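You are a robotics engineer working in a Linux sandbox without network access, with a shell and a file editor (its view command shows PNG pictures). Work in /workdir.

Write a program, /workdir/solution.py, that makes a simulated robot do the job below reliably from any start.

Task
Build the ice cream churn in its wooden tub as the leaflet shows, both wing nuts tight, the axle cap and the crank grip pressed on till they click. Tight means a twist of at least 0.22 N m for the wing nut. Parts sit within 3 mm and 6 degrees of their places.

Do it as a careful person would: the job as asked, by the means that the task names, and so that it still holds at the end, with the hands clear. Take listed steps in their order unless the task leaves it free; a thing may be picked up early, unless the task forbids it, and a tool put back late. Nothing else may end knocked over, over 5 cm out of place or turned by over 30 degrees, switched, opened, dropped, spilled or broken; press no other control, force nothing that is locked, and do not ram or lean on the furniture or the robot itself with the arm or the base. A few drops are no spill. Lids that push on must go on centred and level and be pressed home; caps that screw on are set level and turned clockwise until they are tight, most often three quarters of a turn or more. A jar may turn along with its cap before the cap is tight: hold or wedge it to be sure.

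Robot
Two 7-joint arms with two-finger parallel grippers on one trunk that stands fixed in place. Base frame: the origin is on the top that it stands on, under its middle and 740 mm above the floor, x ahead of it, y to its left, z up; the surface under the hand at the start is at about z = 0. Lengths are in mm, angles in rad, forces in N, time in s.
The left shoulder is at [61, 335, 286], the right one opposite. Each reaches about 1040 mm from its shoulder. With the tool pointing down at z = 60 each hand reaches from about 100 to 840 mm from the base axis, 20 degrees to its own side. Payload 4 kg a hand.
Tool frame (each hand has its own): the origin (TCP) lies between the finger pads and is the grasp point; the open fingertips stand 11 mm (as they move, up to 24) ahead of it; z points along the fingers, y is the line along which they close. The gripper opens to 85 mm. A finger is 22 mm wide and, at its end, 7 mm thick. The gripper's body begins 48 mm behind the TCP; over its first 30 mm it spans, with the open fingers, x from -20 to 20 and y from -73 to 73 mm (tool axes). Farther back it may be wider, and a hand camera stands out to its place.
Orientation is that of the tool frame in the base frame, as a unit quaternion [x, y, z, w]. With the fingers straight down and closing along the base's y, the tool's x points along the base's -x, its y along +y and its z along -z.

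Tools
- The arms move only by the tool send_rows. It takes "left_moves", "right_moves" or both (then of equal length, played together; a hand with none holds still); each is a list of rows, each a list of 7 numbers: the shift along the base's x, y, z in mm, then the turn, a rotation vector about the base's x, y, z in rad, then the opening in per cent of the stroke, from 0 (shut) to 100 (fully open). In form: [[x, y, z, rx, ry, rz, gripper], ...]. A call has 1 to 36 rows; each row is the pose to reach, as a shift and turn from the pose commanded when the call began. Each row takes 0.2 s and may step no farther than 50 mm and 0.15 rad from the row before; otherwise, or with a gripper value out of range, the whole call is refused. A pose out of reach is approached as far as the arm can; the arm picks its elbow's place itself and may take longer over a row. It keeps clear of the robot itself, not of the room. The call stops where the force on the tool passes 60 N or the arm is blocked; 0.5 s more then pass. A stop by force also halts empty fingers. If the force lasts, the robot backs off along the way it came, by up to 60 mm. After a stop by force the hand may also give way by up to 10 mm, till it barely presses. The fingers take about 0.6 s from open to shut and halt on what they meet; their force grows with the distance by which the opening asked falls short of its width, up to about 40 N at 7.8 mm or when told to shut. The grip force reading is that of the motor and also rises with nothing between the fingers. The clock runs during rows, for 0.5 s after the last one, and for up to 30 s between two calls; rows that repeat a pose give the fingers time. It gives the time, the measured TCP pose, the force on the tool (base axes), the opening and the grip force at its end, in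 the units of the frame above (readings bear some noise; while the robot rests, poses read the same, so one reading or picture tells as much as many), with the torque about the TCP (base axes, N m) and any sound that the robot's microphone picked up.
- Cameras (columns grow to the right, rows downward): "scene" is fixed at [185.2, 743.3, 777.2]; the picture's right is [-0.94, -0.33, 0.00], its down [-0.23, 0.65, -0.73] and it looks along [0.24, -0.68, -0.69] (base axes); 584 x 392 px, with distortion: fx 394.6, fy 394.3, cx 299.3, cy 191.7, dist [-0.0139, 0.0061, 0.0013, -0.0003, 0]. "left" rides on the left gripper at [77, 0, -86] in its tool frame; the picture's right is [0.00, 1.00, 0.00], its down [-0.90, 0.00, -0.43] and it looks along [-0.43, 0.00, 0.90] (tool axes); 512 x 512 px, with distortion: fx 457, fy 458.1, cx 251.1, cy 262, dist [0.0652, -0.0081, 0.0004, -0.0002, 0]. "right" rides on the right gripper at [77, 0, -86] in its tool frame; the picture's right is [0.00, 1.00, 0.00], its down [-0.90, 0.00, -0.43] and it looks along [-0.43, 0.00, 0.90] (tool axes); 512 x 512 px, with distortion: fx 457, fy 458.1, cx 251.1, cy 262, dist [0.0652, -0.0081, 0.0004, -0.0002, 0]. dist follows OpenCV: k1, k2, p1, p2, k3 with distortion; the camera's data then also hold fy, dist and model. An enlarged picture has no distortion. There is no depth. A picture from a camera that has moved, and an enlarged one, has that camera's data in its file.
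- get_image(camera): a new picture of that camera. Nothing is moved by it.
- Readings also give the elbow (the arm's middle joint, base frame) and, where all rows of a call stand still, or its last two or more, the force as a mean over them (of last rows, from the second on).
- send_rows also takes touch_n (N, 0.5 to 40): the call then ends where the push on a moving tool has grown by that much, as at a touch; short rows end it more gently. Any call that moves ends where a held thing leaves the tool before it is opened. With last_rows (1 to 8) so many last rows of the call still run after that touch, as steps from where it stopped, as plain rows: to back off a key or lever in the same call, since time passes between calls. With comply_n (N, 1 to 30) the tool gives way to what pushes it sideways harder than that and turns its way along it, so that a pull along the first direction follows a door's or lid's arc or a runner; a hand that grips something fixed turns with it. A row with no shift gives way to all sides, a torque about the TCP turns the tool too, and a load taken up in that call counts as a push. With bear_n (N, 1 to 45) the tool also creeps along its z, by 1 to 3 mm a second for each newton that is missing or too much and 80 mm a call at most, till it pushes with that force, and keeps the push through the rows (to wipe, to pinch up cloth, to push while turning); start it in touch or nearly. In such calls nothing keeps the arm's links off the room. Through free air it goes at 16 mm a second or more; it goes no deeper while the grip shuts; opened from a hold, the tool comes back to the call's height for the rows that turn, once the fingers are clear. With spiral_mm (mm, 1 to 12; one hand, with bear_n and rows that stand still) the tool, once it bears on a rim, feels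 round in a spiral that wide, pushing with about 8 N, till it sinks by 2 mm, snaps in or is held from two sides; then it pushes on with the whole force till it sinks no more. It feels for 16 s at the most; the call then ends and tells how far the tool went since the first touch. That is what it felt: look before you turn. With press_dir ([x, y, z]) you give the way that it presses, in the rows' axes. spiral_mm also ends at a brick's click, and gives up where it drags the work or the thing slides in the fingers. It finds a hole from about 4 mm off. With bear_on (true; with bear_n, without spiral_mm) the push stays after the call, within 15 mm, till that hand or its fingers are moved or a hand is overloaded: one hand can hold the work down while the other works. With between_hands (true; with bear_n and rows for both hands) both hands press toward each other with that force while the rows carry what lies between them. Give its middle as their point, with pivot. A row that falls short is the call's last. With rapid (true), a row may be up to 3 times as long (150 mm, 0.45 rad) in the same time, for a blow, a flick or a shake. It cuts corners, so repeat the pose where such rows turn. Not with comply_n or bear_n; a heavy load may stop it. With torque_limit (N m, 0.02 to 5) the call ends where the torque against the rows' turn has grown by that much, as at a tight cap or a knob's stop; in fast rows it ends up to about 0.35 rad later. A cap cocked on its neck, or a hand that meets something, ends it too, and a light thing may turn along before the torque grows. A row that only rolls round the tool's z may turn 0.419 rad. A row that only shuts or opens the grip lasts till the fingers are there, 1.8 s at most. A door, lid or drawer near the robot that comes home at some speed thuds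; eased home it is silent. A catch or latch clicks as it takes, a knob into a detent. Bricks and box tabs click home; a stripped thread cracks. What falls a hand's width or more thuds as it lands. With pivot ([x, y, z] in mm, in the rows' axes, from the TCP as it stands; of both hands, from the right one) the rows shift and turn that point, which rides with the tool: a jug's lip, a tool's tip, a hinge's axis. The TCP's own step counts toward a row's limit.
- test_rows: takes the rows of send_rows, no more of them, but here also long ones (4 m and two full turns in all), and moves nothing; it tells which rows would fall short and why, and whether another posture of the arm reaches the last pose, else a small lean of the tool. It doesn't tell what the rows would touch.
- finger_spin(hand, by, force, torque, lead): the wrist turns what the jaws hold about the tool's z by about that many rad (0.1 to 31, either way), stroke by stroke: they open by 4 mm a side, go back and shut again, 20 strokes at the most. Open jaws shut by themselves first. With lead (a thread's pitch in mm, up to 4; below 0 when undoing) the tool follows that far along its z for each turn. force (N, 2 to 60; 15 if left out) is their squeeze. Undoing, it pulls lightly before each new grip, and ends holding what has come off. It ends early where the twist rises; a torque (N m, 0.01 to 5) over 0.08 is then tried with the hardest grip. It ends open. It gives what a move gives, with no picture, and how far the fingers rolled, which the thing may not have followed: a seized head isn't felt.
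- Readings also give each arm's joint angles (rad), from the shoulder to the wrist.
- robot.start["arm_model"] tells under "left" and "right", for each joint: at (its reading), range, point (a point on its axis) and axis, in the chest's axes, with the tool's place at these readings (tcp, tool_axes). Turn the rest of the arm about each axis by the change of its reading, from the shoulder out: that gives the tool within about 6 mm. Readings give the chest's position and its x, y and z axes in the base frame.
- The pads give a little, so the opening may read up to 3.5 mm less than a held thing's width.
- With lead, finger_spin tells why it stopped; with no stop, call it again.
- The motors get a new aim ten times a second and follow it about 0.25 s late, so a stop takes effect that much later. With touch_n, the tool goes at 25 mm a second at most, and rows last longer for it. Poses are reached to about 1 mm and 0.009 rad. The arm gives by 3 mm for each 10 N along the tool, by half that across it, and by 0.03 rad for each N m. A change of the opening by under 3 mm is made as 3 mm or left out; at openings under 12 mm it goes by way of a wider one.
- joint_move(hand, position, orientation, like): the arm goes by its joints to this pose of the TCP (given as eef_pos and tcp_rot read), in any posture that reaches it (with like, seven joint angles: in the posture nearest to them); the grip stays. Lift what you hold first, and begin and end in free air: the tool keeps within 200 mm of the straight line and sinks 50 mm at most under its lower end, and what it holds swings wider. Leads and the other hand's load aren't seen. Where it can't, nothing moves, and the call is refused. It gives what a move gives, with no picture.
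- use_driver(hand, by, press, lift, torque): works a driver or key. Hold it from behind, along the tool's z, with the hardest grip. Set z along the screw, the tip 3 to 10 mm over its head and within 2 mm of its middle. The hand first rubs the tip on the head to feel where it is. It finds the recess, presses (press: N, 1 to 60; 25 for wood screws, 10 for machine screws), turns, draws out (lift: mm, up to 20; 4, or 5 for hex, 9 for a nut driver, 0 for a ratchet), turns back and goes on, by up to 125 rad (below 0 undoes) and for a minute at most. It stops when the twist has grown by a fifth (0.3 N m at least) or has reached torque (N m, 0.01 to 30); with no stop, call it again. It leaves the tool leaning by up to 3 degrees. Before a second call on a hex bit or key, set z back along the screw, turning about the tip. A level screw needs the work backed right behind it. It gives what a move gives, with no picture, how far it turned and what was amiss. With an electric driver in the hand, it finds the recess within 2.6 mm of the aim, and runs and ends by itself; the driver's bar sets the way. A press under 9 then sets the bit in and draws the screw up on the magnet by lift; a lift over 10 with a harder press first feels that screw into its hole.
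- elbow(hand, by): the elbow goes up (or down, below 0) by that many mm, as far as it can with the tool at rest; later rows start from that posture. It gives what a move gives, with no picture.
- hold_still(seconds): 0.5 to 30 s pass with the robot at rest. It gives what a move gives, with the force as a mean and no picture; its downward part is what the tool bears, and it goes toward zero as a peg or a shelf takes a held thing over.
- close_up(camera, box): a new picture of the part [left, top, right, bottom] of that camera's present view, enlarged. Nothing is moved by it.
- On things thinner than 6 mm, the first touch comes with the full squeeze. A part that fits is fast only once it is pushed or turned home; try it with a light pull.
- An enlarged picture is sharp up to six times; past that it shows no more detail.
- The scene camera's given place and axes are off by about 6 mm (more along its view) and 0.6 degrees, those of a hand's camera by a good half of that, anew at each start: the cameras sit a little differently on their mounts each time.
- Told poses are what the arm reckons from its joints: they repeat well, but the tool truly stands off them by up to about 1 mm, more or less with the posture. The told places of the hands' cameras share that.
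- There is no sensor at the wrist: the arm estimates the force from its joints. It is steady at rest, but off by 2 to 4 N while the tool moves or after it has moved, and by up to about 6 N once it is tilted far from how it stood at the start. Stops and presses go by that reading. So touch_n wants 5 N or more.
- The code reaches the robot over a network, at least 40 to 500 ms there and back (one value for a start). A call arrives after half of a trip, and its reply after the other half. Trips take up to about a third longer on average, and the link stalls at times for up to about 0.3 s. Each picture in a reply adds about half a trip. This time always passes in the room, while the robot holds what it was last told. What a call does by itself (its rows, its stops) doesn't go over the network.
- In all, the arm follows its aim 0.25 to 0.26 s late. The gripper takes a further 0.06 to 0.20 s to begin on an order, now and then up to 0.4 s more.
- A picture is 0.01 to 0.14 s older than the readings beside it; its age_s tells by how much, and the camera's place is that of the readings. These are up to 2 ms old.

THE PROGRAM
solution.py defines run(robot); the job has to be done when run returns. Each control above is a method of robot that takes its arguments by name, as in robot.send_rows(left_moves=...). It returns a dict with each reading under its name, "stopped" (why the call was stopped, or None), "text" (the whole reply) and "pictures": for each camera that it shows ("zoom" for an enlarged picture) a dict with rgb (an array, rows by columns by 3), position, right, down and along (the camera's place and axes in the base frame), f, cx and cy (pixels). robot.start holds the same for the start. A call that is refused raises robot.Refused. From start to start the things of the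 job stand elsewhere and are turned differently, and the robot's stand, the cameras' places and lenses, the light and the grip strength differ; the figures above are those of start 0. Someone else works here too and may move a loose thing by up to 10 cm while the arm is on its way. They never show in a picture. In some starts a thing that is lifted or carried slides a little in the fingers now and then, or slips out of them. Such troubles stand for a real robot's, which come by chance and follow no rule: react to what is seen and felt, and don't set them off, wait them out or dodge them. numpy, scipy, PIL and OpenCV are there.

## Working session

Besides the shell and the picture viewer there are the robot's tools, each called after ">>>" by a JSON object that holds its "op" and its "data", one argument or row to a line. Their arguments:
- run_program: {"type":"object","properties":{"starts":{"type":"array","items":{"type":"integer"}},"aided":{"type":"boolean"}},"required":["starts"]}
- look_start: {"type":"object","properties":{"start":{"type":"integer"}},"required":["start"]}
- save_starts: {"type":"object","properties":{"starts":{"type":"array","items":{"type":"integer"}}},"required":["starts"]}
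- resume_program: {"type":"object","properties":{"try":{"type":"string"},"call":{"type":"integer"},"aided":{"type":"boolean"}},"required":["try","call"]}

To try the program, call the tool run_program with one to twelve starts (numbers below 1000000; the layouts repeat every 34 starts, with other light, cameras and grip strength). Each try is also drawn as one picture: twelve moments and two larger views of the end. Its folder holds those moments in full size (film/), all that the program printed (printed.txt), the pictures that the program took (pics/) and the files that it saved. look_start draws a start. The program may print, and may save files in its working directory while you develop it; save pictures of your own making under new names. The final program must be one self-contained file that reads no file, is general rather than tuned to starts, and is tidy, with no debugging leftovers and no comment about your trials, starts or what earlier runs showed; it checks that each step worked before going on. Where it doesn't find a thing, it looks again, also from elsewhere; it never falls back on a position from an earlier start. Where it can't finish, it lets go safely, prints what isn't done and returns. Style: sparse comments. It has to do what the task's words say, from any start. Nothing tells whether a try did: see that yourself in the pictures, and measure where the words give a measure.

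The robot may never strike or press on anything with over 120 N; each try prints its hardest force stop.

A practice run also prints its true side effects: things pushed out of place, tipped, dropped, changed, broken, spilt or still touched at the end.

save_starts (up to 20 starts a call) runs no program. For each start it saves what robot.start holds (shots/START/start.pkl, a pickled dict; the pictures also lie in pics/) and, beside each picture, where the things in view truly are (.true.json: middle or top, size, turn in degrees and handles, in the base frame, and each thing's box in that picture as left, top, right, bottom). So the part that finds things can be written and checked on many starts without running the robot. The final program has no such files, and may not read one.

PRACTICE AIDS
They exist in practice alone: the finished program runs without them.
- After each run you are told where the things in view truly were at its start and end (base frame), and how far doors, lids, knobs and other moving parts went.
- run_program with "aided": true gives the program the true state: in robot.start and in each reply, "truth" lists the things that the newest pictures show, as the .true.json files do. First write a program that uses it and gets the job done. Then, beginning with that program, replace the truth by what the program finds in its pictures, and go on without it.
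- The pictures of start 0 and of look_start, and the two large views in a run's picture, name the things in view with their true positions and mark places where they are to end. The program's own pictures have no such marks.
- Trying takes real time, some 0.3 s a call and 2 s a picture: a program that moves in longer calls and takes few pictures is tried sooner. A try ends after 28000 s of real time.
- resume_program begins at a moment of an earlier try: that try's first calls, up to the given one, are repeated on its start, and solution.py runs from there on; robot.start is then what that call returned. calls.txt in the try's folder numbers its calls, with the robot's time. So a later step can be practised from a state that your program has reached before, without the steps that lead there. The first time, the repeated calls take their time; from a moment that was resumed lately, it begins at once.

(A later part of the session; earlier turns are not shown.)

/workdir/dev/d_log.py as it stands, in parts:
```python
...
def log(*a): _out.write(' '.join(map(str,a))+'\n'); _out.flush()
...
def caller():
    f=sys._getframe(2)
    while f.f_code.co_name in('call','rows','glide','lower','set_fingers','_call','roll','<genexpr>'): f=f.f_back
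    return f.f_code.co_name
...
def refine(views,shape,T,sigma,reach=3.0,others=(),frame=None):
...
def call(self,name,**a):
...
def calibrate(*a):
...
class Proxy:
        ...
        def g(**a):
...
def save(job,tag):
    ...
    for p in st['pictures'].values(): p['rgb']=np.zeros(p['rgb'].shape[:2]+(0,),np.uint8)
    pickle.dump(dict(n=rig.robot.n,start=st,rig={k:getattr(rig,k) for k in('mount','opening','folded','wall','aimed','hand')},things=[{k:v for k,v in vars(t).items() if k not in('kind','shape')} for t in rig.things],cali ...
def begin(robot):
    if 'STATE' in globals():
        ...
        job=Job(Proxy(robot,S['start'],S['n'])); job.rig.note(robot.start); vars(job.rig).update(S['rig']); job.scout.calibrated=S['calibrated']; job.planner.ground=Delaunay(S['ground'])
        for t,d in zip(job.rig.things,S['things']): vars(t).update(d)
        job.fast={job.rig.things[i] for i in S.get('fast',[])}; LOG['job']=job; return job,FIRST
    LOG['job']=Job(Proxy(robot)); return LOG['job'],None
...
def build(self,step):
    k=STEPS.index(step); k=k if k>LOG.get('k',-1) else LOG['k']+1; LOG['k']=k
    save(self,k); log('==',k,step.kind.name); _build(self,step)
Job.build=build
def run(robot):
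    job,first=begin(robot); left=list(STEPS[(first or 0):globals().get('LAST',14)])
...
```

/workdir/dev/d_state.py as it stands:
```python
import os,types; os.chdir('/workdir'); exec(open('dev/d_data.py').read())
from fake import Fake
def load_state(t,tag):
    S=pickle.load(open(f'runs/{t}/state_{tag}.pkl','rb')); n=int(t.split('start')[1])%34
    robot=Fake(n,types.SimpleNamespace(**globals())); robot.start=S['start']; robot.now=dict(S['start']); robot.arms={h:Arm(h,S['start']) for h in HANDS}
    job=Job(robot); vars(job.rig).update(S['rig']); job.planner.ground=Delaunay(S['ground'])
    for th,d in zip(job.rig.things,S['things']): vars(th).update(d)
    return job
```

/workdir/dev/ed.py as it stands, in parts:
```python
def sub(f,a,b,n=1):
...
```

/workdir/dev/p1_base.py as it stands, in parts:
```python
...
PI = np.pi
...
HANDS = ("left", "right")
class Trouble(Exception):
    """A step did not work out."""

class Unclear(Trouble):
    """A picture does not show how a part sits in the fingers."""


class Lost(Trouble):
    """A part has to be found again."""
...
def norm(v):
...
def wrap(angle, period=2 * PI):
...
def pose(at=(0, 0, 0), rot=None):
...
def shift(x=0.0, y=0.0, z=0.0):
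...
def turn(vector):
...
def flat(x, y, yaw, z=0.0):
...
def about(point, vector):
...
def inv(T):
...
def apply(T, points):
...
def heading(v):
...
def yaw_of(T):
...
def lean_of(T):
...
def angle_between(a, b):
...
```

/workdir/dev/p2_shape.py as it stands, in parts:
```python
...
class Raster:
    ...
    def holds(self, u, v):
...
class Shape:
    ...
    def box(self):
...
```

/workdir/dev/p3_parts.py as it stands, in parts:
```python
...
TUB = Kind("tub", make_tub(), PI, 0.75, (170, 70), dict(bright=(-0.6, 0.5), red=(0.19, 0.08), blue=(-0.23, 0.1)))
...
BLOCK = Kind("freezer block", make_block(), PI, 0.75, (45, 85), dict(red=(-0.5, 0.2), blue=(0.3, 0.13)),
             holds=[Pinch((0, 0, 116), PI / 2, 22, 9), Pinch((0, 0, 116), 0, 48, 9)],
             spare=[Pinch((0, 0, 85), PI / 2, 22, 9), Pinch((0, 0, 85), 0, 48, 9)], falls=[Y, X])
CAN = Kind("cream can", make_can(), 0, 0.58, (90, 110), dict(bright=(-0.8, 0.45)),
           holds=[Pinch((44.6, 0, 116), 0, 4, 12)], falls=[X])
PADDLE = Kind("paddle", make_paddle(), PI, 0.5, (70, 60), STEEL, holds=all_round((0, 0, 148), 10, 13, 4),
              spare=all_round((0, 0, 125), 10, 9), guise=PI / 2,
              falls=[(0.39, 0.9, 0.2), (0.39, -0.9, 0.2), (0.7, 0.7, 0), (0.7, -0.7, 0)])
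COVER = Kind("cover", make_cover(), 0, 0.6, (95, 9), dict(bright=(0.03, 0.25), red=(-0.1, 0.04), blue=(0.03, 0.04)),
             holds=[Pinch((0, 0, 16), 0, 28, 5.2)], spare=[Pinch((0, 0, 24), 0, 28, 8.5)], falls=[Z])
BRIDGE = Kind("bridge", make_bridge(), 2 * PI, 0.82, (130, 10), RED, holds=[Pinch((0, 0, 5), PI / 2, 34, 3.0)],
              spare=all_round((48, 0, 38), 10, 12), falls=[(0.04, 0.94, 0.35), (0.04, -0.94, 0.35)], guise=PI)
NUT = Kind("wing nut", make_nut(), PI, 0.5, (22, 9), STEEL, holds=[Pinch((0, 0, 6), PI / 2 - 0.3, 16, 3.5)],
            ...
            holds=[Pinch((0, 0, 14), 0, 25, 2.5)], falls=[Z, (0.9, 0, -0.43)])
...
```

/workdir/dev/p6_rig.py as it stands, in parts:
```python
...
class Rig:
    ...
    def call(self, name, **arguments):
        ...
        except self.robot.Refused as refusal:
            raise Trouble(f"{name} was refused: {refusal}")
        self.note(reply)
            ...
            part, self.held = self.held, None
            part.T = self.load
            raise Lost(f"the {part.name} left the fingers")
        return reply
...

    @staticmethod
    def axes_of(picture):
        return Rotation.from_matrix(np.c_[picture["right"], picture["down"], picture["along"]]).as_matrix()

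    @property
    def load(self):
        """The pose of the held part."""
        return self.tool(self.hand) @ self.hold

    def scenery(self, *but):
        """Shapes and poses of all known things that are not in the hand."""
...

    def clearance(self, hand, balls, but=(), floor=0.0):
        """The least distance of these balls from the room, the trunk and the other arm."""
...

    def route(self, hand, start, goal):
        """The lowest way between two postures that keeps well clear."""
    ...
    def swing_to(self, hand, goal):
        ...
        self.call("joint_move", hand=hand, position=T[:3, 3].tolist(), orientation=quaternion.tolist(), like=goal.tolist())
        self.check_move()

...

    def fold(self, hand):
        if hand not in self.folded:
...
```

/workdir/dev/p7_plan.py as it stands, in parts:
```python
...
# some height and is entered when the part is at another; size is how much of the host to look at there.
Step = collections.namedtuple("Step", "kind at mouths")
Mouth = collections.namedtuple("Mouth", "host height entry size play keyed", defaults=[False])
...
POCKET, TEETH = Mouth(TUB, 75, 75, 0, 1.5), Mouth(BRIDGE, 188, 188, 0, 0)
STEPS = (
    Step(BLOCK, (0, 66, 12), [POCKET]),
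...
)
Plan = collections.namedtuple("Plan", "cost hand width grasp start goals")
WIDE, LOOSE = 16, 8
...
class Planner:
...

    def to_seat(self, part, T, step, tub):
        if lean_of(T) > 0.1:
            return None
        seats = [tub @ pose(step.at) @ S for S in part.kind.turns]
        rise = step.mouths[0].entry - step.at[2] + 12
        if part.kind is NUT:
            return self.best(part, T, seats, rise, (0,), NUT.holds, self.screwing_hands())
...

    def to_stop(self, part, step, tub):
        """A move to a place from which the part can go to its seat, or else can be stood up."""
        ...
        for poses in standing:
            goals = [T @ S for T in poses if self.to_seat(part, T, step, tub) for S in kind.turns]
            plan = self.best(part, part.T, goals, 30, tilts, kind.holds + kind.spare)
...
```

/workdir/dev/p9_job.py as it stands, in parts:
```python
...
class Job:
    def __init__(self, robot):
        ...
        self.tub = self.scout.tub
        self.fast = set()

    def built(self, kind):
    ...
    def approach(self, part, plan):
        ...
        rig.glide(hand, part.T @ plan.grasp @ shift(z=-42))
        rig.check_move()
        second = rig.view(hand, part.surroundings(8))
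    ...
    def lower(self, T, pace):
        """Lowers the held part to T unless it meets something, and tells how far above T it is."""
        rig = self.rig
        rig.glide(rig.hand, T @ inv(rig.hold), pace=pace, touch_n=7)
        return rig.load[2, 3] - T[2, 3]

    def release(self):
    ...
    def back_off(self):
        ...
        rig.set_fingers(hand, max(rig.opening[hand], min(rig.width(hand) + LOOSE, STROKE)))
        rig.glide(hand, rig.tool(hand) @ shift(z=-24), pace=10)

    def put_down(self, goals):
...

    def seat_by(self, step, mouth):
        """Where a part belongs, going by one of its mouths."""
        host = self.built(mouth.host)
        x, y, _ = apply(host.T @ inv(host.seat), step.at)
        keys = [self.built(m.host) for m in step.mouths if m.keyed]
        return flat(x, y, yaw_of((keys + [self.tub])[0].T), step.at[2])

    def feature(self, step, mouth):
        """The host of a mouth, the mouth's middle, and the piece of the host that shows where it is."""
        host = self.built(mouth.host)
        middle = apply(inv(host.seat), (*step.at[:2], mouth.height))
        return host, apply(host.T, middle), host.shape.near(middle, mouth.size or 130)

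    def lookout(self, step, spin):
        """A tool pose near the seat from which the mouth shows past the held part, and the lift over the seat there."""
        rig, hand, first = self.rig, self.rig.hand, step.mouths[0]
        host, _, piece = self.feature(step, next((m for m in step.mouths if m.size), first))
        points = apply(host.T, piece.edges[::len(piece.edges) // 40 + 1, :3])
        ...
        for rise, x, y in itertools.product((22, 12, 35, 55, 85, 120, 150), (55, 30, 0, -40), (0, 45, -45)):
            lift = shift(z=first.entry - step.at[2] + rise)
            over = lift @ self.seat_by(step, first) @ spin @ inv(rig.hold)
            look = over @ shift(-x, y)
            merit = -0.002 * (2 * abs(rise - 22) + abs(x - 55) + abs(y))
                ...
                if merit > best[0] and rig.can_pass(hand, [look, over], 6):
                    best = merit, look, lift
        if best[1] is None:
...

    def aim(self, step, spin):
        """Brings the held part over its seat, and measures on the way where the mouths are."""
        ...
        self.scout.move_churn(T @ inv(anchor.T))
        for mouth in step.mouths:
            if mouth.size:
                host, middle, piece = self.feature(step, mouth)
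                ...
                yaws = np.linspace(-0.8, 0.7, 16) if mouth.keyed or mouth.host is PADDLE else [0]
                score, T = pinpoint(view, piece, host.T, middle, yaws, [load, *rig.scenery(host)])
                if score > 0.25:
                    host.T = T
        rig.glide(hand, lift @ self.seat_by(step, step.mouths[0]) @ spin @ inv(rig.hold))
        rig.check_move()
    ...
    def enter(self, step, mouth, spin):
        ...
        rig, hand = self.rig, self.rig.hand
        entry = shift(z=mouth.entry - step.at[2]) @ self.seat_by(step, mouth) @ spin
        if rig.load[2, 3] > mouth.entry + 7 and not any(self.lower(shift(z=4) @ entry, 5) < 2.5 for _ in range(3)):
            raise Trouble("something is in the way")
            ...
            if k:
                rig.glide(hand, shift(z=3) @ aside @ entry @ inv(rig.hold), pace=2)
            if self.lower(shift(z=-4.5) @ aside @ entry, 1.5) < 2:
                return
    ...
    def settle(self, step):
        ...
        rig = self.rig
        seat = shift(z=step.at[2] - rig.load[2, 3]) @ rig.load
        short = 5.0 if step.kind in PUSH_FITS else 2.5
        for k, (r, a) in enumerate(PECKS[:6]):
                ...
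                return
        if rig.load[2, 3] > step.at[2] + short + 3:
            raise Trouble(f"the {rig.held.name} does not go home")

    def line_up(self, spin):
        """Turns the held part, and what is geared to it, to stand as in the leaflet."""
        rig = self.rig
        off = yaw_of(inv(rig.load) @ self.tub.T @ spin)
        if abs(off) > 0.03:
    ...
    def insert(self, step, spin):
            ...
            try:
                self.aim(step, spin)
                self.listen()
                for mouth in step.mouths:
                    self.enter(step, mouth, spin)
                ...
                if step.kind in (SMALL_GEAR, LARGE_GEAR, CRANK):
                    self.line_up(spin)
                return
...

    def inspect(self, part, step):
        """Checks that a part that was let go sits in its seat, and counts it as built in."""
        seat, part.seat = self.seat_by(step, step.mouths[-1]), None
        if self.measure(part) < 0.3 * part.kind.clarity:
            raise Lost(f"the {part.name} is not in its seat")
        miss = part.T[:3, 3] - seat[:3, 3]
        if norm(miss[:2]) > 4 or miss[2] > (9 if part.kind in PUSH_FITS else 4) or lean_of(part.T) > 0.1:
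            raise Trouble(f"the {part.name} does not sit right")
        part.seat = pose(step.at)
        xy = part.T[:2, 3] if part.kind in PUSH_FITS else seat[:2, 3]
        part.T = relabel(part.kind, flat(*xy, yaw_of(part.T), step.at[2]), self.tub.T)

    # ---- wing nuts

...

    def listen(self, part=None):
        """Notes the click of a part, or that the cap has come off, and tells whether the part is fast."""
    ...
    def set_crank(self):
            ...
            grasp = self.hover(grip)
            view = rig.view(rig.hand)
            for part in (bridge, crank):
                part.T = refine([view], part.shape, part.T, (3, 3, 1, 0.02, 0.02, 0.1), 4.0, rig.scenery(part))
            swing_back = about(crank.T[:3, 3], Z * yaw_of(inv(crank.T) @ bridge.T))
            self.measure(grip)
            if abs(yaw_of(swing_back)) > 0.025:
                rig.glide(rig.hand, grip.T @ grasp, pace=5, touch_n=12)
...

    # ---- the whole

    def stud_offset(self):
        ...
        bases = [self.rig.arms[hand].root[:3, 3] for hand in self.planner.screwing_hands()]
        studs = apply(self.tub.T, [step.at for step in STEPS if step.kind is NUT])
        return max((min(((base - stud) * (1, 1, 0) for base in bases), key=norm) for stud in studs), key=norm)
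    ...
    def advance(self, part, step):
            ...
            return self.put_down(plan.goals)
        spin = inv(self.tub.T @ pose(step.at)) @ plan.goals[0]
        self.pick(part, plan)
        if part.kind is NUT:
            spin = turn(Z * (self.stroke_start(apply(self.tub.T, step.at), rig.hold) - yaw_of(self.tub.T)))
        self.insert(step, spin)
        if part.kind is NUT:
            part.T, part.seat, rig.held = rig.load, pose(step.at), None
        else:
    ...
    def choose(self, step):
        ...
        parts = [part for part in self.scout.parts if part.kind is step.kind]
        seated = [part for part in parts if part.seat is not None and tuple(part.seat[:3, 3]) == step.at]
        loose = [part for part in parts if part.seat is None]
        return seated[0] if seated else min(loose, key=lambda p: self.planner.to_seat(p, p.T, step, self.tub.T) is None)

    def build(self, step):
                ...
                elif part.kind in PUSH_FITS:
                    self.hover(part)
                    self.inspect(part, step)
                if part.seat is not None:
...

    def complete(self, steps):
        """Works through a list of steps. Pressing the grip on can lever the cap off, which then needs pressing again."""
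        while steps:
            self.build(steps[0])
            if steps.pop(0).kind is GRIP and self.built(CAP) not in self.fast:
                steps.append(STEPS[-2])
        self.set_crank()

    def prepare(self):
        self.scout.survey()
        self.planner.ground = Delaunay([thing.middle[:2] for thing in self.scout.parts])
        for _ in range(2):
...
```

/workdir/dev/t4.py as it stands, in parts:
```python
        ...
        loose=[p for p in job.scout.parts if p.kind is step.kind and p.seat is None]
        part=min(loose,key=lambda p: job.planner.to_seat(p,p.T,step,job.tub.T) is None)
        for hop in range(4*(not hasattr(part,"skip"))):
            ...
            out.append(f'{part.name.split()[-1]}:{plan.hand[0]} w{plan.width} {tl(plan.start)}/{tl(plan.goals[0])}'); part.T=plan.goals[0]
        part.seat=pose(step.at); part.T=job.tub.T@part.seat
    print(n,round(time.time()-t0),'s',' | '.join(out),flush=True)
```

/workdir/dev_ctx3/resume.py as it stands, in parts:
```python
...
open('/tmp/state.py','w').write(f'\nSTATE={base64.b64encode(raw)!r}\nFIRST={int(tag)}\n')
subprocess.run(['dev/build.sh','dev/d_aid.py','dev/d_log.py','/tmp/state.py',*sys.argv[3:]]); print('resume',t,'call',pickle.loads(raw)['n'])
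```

```bash
cd /workdir/dev; python3 - <<'E'
from ed import sub
import re
# ---------------- rig
s=open('p6_rig.py').read()
a=s.index('    def route(self'); b=s.index('    def fold(self')
s=s[:a]+'''    def detour(self, hand, start, goal, gap):
        """A way through postures picked at random, grown from both ends."""
        arm, random, trees = self.arms[hand], np.random.default_rng(0), ([[start]], [[goal]])
        for side in (0, 1) * 400:
            near = trees[side][random.integers(len(trees[side]))]
            q = np.clip(near[-1] + random.normal(0, 0.2, 7) * (1, 1, 0, 1, 1, 1, 1), arm.low, arm.high)
            if self.way_clearance(hand, [near[-1], q]) > gap:
                trees[side].append([*near, q])
                far = min(trees[1 - side], key=lambda path: norm(path[-1] - q))
                if self.way_clearance(hand, [q, far[-1]]) > gap:
                    return [*near, q, *far[::-1]][::-1 if side else 1]
        raise Trouble("there is no clear way")

    def route(self, hand, start, goal):
        """The lowest way between two postures that keeps well clear."""
        wanted = min(30, *(self.way_clearance(hand, [q]) - 3 for q in (start, goal)))
        low = min(self.arms[hand].place(q)[0][2, 3] for q in (start, goal))
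        best = -np.inf, None
        for rise in (0, 50, 100, 160, 230, 320, 420):
            stops = [self.lifted(hand, q, low + rise) for q in (start, goal) if self.arms[hand].place(q)[0][2, 3] < low + rise]
            stops = [start, *stops, goal]
            gap = self.way_clearance(hand, stops)
            if gap >= wanted:
                return stops
            best = max(best, (gap, stops), key=lambda option: option[0])
        return best[1] if best[0] >= min(wanted, 5) else self.detour(hand, start, goal, min(wanted, 5))

    def swing(self, hand, start, goal):
        """A joint move, in pieces where the tool would stray, an outstretched arm would lag, or the robot refuses."""
        arm = self.arms[hand]
        path = np.array([arm.place(q)[0][:3, 3] for q in np.linspace(start, goal, 9)])
        strays = np.linalg.norm(path - np.linspace(path[0], path[-1], 9), axis=1).max() > 130
        sinks = path[:, 2].min() < path[[0, -1], 2].min() - 25
        lags = norm((arm.place(start)[1][2] - arm.root[:3, 3])[:2]) > 650 and start[1] - goal[1] > 0.12
        T = arm.place(goal)[0]
        if not (strays or sinks or lags):
            with contextlib.suppress(Refused):
                quaternion = Rotation.from_matrix(T[:3, :3]).as_quat().tolist()
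                self.call("joint_move", hand=hand, position=T[:3, 3].tolist(), orientation=quaternion, like=goal.tolist())
                self.aimed[hand] = T[:3, 3]
                return self.check_move(hand)
        if abs(goal - start).max() > 0.12:
            self.swing(hand, start, (start + goal) / 2)
            self.swing(hand, (start + goal) / 2, goal)
        else:
            self.glide(hand, T, touch_n=20)
            self.check_move(hand)

    def check_move(self, hand):
        if reason := self.now["stopped"]:
            self.call("hold_still", seconds=1.5)
            self.aimed[hand] = self.tool(hand)[:3, 3]
            raise Trouble(f"the arm {reason}")

    def go(self, hand, goal):
        for q in self.route(hand, self.joints(hand), goal)[1:]:
            if abs(q - self.joints(hand)).max() > 0.004:
                self.swing(hand, self.joints(hand), q)

'''+s[b:]
s=s.replace('self.check_move()','self.check_move(hand)').replace('raise Trouble(f"{name} was refused: {refusal}")','raise Refused(f"{name} was refused: {refusal}")')
s=s.replace('''            part.T = self.load
''','''            part.T, self.aimed[self.hand] = self.load, self.tool(self.hand)[:3, 3]
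''')
open('p6_rig.py','w').write(s)
sub('p1_base','''class Unclear(''','''class Refused(Trouble):
    """The robot would not make a move."""


class Unclear(''')
# ---------------- plan
s=open('p7_plan.py').read()
a=s.index('STEPS = ('); b=s.index('Plan = coll')
s=s[:a]+'''# Pressing the grip onto a crank that overhangs would lever the crank off. So the crank goes on half a turn
# back, where it sags onto the small gear, and is cranked forward at the end; what it drives starts back as well.
SAG, LAG = about((15, 0, 0), Y * 0.085), PI / 3
STEPS = (
    Step(BLOCK, shift(0, 66, 12), [POCKET]),
    Step(BLOCK, shift(0, -66, 12), [POCKET]),
    Step(CAN, shift(0, 0, 12), [Mouth(TUB, 22, 22, 0, 1.2)]),
    Step(PADDLE, flat(0, 0, LAG, 16.5), [Mouth(CAN, 140, 140, 50, 3), Mouth(CAN, 22, 23, 0, 1.0)]),
    Step(COVER, shift(0, 0, 134), [SHAFT._replace(entry=182, play=1.2), Mouth(CAN, 140, 140, 50, 1.0)]),
    Step(BRIDGE, shift(0, 0, 160), [Mouth(TUB, 188, 188, 0, 2), Mouth(TUB, 180, 180, 0, 0.8)]),
    Step(NUT, shift(112, 0, 170), [STUD]),
    Step(NUT, shift(-112, 0, 170), [STUD]),
    Step(BUSH, shift(0, 0, 160), [SHAFT, Mouth(BRIDGE, 170, 170, 10, 0.7)]),
    Step(SMALL_GEAR, flat(0, 0, LAG, 178), [SHAFT._replace(keyed=True)]),
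    Step(LARGE_GEAR, shift(48, 0, 178), [AXLE, TEETH]),
    Step(CRANK, flat(48, 0, PI, 192), [AXLE._replace(size=0), Mouth(LARGE_GEAR, 200, 200, 16, 0.7, True)]),
    Step(GRIP, shift(-14, 0, 200), [Mouth(CRANK, 222, 222, 10, 0.7)]),
    Step(CAP, shift(48, 0, 200), [AXLE]),
)
'''+s[b:]
s=s.replace('"kind at mouths"','"kind seat mouths"')
s=s.replace('''    def to_seat(self, part, T, step, tub):
        if lean_of(T) > 0.1:
            return None
        seats = [tub @ pose(step.at) @ S for S in part.kind.turns]
        rise = step.mouths[0].entry - step.at[2] + 12
''','''    def steady(self, part, places):
        """The best hand and grasp to hold an upright round part and take it through these places without a turn."""
        pinch, options = part.kind.holds[0], []
        for hand, tilt, S in itertools.product(HANDS, (0, 0.15, -0.15, 0.35, -0.35), part.kind.turns):
            grasp = S @ grasp_of(pinch, part.T, 0, tilt)
            stances = [self.stance(hand, part, pose(at) @ grasp, pinch.width + WIDE, 30, 10) for at in places]
            if all(stances):
                options.append((max(cost for cost, _ in stances) + 1.5 * (hand != self.rig.hand), hand, grasp))
        if not options:
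            raise Trouble(f"the {part.name} is out of reach")
        return min(options, key=lambda option: option[0])[1:]

    def to_seat(self, part, T, step, seat):
        if lean_of(T) > 0.1:
            return None
        seats = [seat @ S for S in part.kind.turns]
        rise = step.mouths[0].entry - step.seat[2, 3] + 12
''')
s=s.replace('def to_stop(self, part, step, tub):','def to_stop(self, part, step, seat):').replace('self.to_seat(part, T, step, tub)','self.to_seat(part, T, step, seat)')
open('p7_plan.py','w').write(s)
# ---------------- job
s=open('p9_job.py').read()
s=s.replace('rig.check_move()','rig.check_move(hand)')
a=s.index('    def seat_by('); b=s.index('    def lookout(')
s=s[:a]+'''    def seat_by(self, step, mouth):
        """Where a part belongs, going by one of its mouths."""
        hosts = mouth.host, next((m.host for m in step.mouths if m.keyed), TUB)
        seat, keyed = (host.T @ inv(host.seat) @ step.seat for host in map(self.built, hosts))
        return seat @ turn(Z * yaw_of(inv(seat) @ keyed))

    def entry(self, step, mouth, spin, rise=0.0):
        """The pose of a part as it comes to a mouth, or some way before that."""
        return self.seat_by(step, mouth) @ shift(z=mouth.entry - step.seat[2, 3] + rise) @ spin

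    def feature(self, step, mouth):
        """The host of a mouth, the mouth's middle, and the piece of the host that shows where it is."""
        host = self.built(mouth.host)
        middle = apply(inv(host.seat), (*step.seat[:2, 3], mouth.height))
        return host, apply(host.T, middle), host.shape.near(middle, mouth.size or 130)

'''+s[b:]
s=s.replace('''            lift = shift(z=first.entry - step.at[2] + rise)
            over = lift @ self.seat_by(step, first) @ spin @ inv(rig.hold)
''','''            over = self.entry(step, first, spin, rise) @ inv(rig.hold)
''').replace('best = merit, look, lift','best = merit, look, rise').replace('and the lift over the seat there','and its height over the mouth')
a=s.index('    def aim('); b=s.index('        for mouth in step.mouths:\n            if mouth.size:')
s=s[:a]+'''    def track_churn(self):
        """Brings the churn's pose up to date from where the hand is."""
        rig, anchor = self.rig, self.built(BRIDGE) or self.tub
        view, others = rig.view(rig.hand), rig.in_sight(anchor)
        T = refine([view], anchor.shape, anchor.T, (3, 3, 0, 0, 0, 0.001 if anchor is self.tub else 0.01), 5.0, others)
        if view.score(anchor.shape, T, others) < 0.35 * anchor.kind.clarity:
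            raise Trouble("the tub is not where it was")
        self.scout.move_churn(T @ inv(anchor.T))

    def aim(self, step, spin):
        """Brings the held part over its seat, and measures on the way where the mouths are."""
        rig, hand = self.rig, self.rig.hand
        look, rise = self.lookout(step, spin)
        rig.travel(hand, look)
        self.measure_hold()
        self.track_churn()
'''+s[b:]
s=s.replace('middle, yaws, [load, *rig.scenery(host)])','middle, yaws, rig.in_sight(host))')
s=s.replace('rig.glide(hand, lift @ self.seat_by(step, step.mouths[0]) @ spin @ inv(rig.hold))','rig.glide(hand, self.entry(step, step.mouths[0], spin, rise) @ inv(rig.hold))')
s=s.replace('''        entry = shift(z=mouth.entry - step.at[2]) @ self.seat_by(step, mouth) @ spin
        if rig.load[2, 3] > mouth.entry + 7 and not any(self.lower(shift(z=4) @ entry, 5) < 2.5 for _ in range(3)):''','''        entry = self.entry(step, mouth, spin)
        if rig.load[2, 3] > entry[2, 3] + 7 and not any(self.lower(entry @ shift(z=4), 5) < 2.5 for _ in range(3)):''')
s=s.replace('shift(z=3) @ aside @ entry @ inv(rig.hold)','aside @ entry @ shift(z=3) @ inv(rig.hold)').replace('self.lower(shift(z=-4.5) @ aside @ entry, 1.5)','self.lower(aside @ entry @ shift(z=-4.5), 1.5)')
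s=s.replace('''        seat = shift(z=step.at[2] - rig.load[2, 3]) @ rig.load
''','''        _, _, axis, at = self.seat_by(step, step.mouths[-1])[:3].T
        seat = pose(axis * (at[2] - rig.load[2, 3])) @ rig.load
''').replace('if rig.load[2, 3] > step.at[2] + short + 3:','if rig.load[2, 3] > at[2] + short + 3:')
s=s.replace('''    def line_up(self, spin):
        """Turns the held part, and what is geared to it, to stand as in the leaflet."""
        rig = self.rig
        off = yaw_of(inv(rig.load) @ self.tub.T @ spin)''','''    def line_up(self, step, spin):
        """Turns the held part, and what is geared to it, into line with its seat."""
        rig = self.rig
        off = yaw_of(inv(rig.load) @ self.tub.T @ step.seat @ spin)''').replace('self.line_up(spin)','self.line_up(step, spin)')
s=s.replace('''                self.aim(step, spin)
                self.listen()
''','''                self.aim(step, spin)
                rig.heard = ""
''')
a=s.index('    def inspect('); b=s.index('    # ---- wing nuts')
s=s[:a]+'''    def inspect(self, part, step):
        """Checks that a part that was let go sits in its seat, and counts it as built in."""
        seat, sag = self.seat_by(step, step.mouths[-1]), SAG if part.kind is CRANK else np.eye(4)
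        part.T, part.seat = part.T @ sag, None
        if self.measure(part) < 0.3 * part.kind.clarity:
            raise Lost(f"the {part.name} is not in its seat")
        miss, pushed = inv(seat) @ part.T @ inv(sag), part.kind in PUSH_FITS
        if norm(miss[:2, 3]) > 4 or miss[2, 3] > (9 if pushed else 4) or lean_of(miss) > 0.1:
            raise Trouble(f"the {part.name} does not sit right")
        part.seat = step.seat
        part.T = relabel(part.kind, seat @ flat(*miss[:2, 3] * pushed, yaw_of(miss)), self.tub.T @ step.seat) @ sag

'''+s[b:]
a=s.index('    def listen('); b=s.index('    # ---- the whole')
s=s[:a]+'''    def hover(self, part, places):
        """Takes open fingers to just over a built-in part that is to go through these places, and gives the grasp."""
        hand, grasp = self.planner.steady(part, places)
        self.scout.calibrate(hand)
        self.rig.set_fingers(hand, part.kind.holds[0].width + WIDE)
        self.rig.travel(hand, pose(places[0]) @ grasp @ shift(z=-30))
        self.track_churn()
        return grasp

    def press(self, part):
        """Presses a part on with the shut fingertips, harder and harder till it clicks."""
        rig, hand, axis = self.rig, self.rig.hand, part.T[:3, 2]
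        if rig.clicked:
            return
        tool = pose(apply(part.T, Z * part.shape.box[1, 2]), rig.tool(hand)[:3, :3]) @ shift(z=-finger_tip(0))
        rig.glide(hand, pose(14 * axis) @ tool)
        rig.set_fingers(hand, 0)
        idle, depth = rig.push(hand), 0.0
        rig.glide(hand, pose(-3 * axis) @ tool, pace=2, touch_n=7)
        while not rig.clicked and rig.push(hand) - idle < 49 and depth < 30 and rig.tool(hand)[2, 3] > tool[2, 3] - 7:
            rig.rows(hand, np.outer((-1, -2), (*axis, 0, 0, 0)))
            depth += 2
        rig.rows(hand, np.outer(np.linspace(0, depth + 12, 6)[1:], (*axis, 0, 0, 0)))
        if not rig.clicked:
            raise Trouble(f"the {part.name} did not click")

    def crank_way(self):
        """The grip's way round the axle, mostly clockwise, to where the leaflet has it."""
        bridge, at = self.built(BRIDGE), self.built(GRIP).T[:3, 3]
        axle = apply(bridge.T, (48, 0, 0))
        angle = wrap(yaw_of(bridge.T) - heading(at - axle) + 2) - 2
        return np.array([apply(about(axle, Z * a), at) for a in np.linspace(0, angle, int(abs(angle) / 0.1) + 3)])

    def crank_forward(self):
        """Turns the crank by its grip till it points outward."""
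        rig, crank, grip = self.rig, self.built(CRANK), self.built(GRIP)
        crank.T = crank.T @ inv(SAG)
        for _ in range(5):
            grip.T = crank.T @ shift(62, 0, 7)
            grasp = self.hover(grip, self.crank_way()[::2])
            if self.measure(grip) < 0.3 * GRIP.clarity:
                raise Trouble("the crank grip is not to be seen")
            places = self.crank_way()
            if norm(places[-1] - places[0]) < 1.5:
                return
            rig.glide(rig.hand, pose(places[0]) @ grasp, pace=5, touch_n=12)
            rig.set_fingers(rig.hand, 0)
            rig.rows(rig.hand, np.c_[places - places[0] + 0.7 * Z, 0 * places][1:37], touch_n=12)
            at = apply(rig.tool(rig.hand) @ inv(grasp), (0, 0, 0))
            crank.T = flat(*crank.T[:2, 3], heading(at - crank.T[:3, 3]), crank.T[2, 3])
            self.back_off()
        raise Trouble("the crank does not turn")

'''+s[b:]
s=s.replace('''        self.fast = set()
''','')
s=s.replace('[step.at for step in STEPS if step.kind is NUT]','[step.seat[:3, 3] for step in STEPS if step.kind is NUT]')
s=s.replace('''        rig = self.rig
        plan = self.planner.to_seat(part, part.T, step, self.tub.T)
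        if plan is None:
            plan = self.planner.to_stop(part, step, self.tub.T)''','''        rig, seat = self.rig, self.seat_by(step, step.mouths[0])
        plan = self.planner.to_seat(part, part.T, step, seat)
        if plan is None:
            plan = self.planner.to_stop(part, step, seat)''')
s=s.replace('spin = inv(self.tub.T @ pose(step.at)) @ plan.goals[0]','spin = inv(seat) @ plan.goals[0]')
s=s.replace('self.stroke_start(apply(self.tub.T, step.at), rig.hold) - yaw_of(self.tub.T)','self.stroke_start(seat[:3, 3], rig.hold) - yaw_of(seat)')
s=s.replace('rig.load, pose(step.at), None','rig.load, step.seat, None')
s=s.replace('''        seated = [part for part in parts if part.seat is not None and tuple(part.seat[:3, 3]) == step.at]
        loose = [part for part in parts if part.seat is None]
        return seated[0] if seated else min(loose, key=lambda p: self.planner.to_seat(p, p.T, step, self.tub.T) is None)''','''        seated = [part for part in parts if part.seat is step.seat]
        loose = [part for part in parts if part.seat is None]
        seat = self.seat_by(step, step.mouths[0])
        return seated[0] if seated else min(loose, key=lambda part: self.planner.to_seat(part, part.T, step, seat) is None)''')
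s=s.replace('''                    self.hover(part)
                    self.inspect(part, step)''','''                    self.hover(part, [part.T[:3, 3]])
                    self.inspect(part, step)
                    self.rig.heard = ""''')
a=s.index('    def complete('); b=s.index('    def prepare(')
s=s[:a]+'''    def complete(self, steps):
        """Works through a list of steps and turns the crank; a cap that pops off its catch then is pressed again."""
        while steps:
            self.build(steps[0])
            steps.pop(0)
        self.rig.heard = ""
        self.crank_forward()
        if "pop" in self.rig.heard:
            self.build(STEPS[-1])

'''+s[b:]
s=s.replace('''        rig.glide(hand, rig.tool(hand) @ shift(z=-24), pace=10)
''','''        backs = (rig.tool(hand) @ shift(z=-back) for back in (24, 12))
        for T in itertools.islice((T for T in backs if rig.arms[hand].solve(T) is not None), 1):
            rig.glide(hand, T, pace=10)
''') if 0 else s
open('p9_job.py','w').write(s)
sub('p6_rig','''    def clearance(self''','''    def in_sight(self, *but):
        """The scenery and the held part."""
        return self.scenery(*but) + ([(self.held.shape, self.load)] if self.held else [])

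    def clearance(self''')
sub('p6_rig','''    @staticmethod
    def axes_of''','''    @property
    def clicked(self):
        return "snap" in self.heard or "click" in self.heard

    @staticmethod
    def axes_of''')
sub('p8_scout','''                view = rig.view(rig.hand)
                load = [(rig.held.shape, rig.load)] if rig.held else []
                T = refine([view], TUB.shape, tub.T, ON_TABLE, 5.0, load + rig.scenery(tub))
                score = view.score(TUB.shape, T, load + rig.scenery(tub))
                if score < 0.7 * TUB.clarity:
                    score, T = search(view, TUB.shape, np.eye(4), PI, tub.T[:3, 3], 110, load)''','''                view, others = rig.view(rig.hand), rig.in_sight(tub)
                T = refine([view], TUB.shape, tub.T, ON_TABLE, 5.0, others)
                score = view.score(TUB.shape, T, others)
                if score < 0.7 * TUB.clarity:
                    score, T = search(view, TUB.shape, np.eye(4), PI, tub.T[:3, 3], 110, rig.in_sight(*rig.things))''')
s=open('d_log.py').read()
s=s.replace("fast=[rig.things.index(p) for p in job.fast],","").replace("job.fast={job.rig.things[i] for i in S.get('fast',[])}; ","")
s=s.replace("k=STEPS.index(step);","k=[s is step for s in STEPS].index(True);")
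s=s.replace("        for t,d in zip(job.rig.things,S['things']): vars(t).update(d)\n","        restore(job,S)\n")
s=s.replace("def begin(robot):","""def restore(job,S):
    ds=S['things']
    if 'kinds' not in S: ds=ds[:-2]+ds[:-3:-1]
    for t,d in zip(job.rig.things,ds):
        vars(t).update(d)
        for s in STEPS:
            if s.kind is t.kind and t.seat is not None and np.allclose(t.seat,s.seat): t.seat=s.seat
def begin(robot):""").replace("pickle.dump(dict(n=rig.robot.n,","pickle.dump(dict(kinds=1,n=rig.robot.n,")
s=s.replace("'_call','roll',","'_call','roll','check_move',")
s=s.replace("def run(robot):","""_cf=Job.crank_forward
def crank_forward(self): save(self,14); log('== 14 crank'); _cf(self)
Job.crank_forward=crank_forward
def run(robot):""")
open('d_log.py','w').write(s)
s=open('t4.py').read().replace("step,job.tub.T)","step,job.seat_by(step,step.mouths[0]))").replace("part.seat=pose(step.at); part.T=job.tub.T@part.seat","part.T=job.seat_by(step,step.mouths[0])@(SAG if part.kind is CRANK else np.eye(4)); part.seat=step.seat")
s=s.replace("    print(n,","""    try: h,g=job.planner.steady(job.built(GRIP),job.crank_way()[::2]); out.append(f'crank:{h[0]} {np.degrees(angle_between(g[:3,2],-Z)):.0f}')
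    except Trouble as e: out.append('FAIL crank')
    print(n,""")
open('t4.py','w').write(s)
s=open('d_state.py').read().replace("    for th,d in zip(job.rig.things,S['things']): vars(th).update(d)\n","""    ds=S['things'] if 'kinds' in S else S['things'][:-2]+S['things'][:-3:-1]
    for th,d in zip(job.rig.things,ds): vars(th).update(d)
""")
open('d_state.py','w').write(s)
E
cd ..; grep -n "step\.at\|check_move()" dev/p*.py; dev/build.sh; (python3 dev/t4.py $(seq 0 2 33) > /tmp/t4a.txt 2>&1 &); python3 dev/t4.py $(seq 1 2 33) | cut -c1-150; sleep 10; cat /tmp/t4a.txt | cut -c1-150
```

```text
1968 solution.py
1 8 s nut:l w16 9/9 | grip:l w27 38/46 | crank:l 0
3 6 s crank:l 0
5 8 s can:r w4 20/20 | cover:l w28 46/46 | nut:r w16 0/0 | grip:r w27 38/46 | crank:r 0
7 11 s crank:l w8 9/9 | grip:l w27 16/6 | grip:l w27 37/46 | crank:l 0
9 11 s grip:l w27 25/25 | grip:r w27 38/46 | crank:r 9
11 9 s nut:r w16 9/9 | bush:r w25 20/20 | gear:r w40 20/20 | crank:r 0
13 6 s grip:r w27 38/46 | crank:r 9
15 7 s grip:r w27 38/46 | crank:r 0
17 6 s draw 708 room 36 | bridge:l w10 46/46 | gear:r w64 46/46 | crank:r w8 34/34 | grip:r w27 30/57 | crank:r 9
19 7 s bridge:l w10 9/9 | nut:r w38 34/34 | gear:l w18 20/20 | grip:r w27 38/46 | crank:l 20
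21 8 s nut:l w38 0/0 | gear:r w18 34/34 | grip:r w27 38/46 | crank:r 0
23 8 s nut:l w38 9/9 | grip:l w27 40/46 | crank:l 0
25 8 s nut:l w16 0/0 | bush:r w25 9/9 | grip:l w27 38/46 | crank:r 0
27 7 s grip:r w27 40/46 | crank:r 0
29 7 s gear:l w64 9/9 | grip:r w27 38/46 | crank:l 9
31 12 s nut:l w16 9/9 | gear:r w40 20/20 | grip:r w27 5/5 | grip:r w27 38/46 | crank:r 0
33 7 s block:r w22 20/20 | cover:r w28 34/34 | nut:l w16 20/20 | grip:l w27 38/46 | crank:l 9
0 7 s grip:l w27 51/34 | crank:l 0
2 7 s grip:r w27 40/46 | crank:l 0
4 10 s bush:l w25 20/20 | grip:l w27 38/46 | cap:r w22 20/20 | crank:r 0
6 6 s grip:l w27 40/46 | crank:r 9
8 9 s block:r w22 46/46 | cover:r w28 20/20 | bush:l w25 9/9 | grip:r w27 38/46 | crank:r 0
10 6 s nut:l w38 9/9 | grip:r w27 40/46 | crank:r 0
12 8 s nut:l w38 20/20 | grip:l w27 30/57 | crank:l 9
14 7 s grip:r w27 38/46 | crank:r 0
16 6 s nut:l w38 20/20 | gear:r w18 34/34 | grip:r w27 41/46 | crank:l 20
18 8 s paddle:r w10 9/9 | bridge:l w10 34/34 | nut:r w16 0/0 | gear:r w40 20/20 | gear:r w64 46/46 | grip:l w27 38/46 | crank:l 20
20 8 s can:r w4 20/20 | cover:l w28 46/46 | bush:l w25 20/20 | gear:l w40 20/20 | grip:r w27 38/46 | crank:r 0
22 8 s nut:r w16 9/9 | grip:l w27 38/46 | cap:l w22 20/20 | crank:l 9
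24 10 s nut:l w16 20/20 | crank:r w8 20/20 | grip:r w27 5/5 | grip:r w27 38/46 | crank:r 9
26 6 s nut:l w16 0/0 | grip:r w27 38/46 | crank:r 9
28 6 s grip:r w27 38/46 | crank:r 9
30 7 s grip:l w27 40/46 | crank:r 0
32 7 s nut:r w38 9/9 | nut:l w38 9/9 | grip:r w27 38/46 | crank:r 9
```

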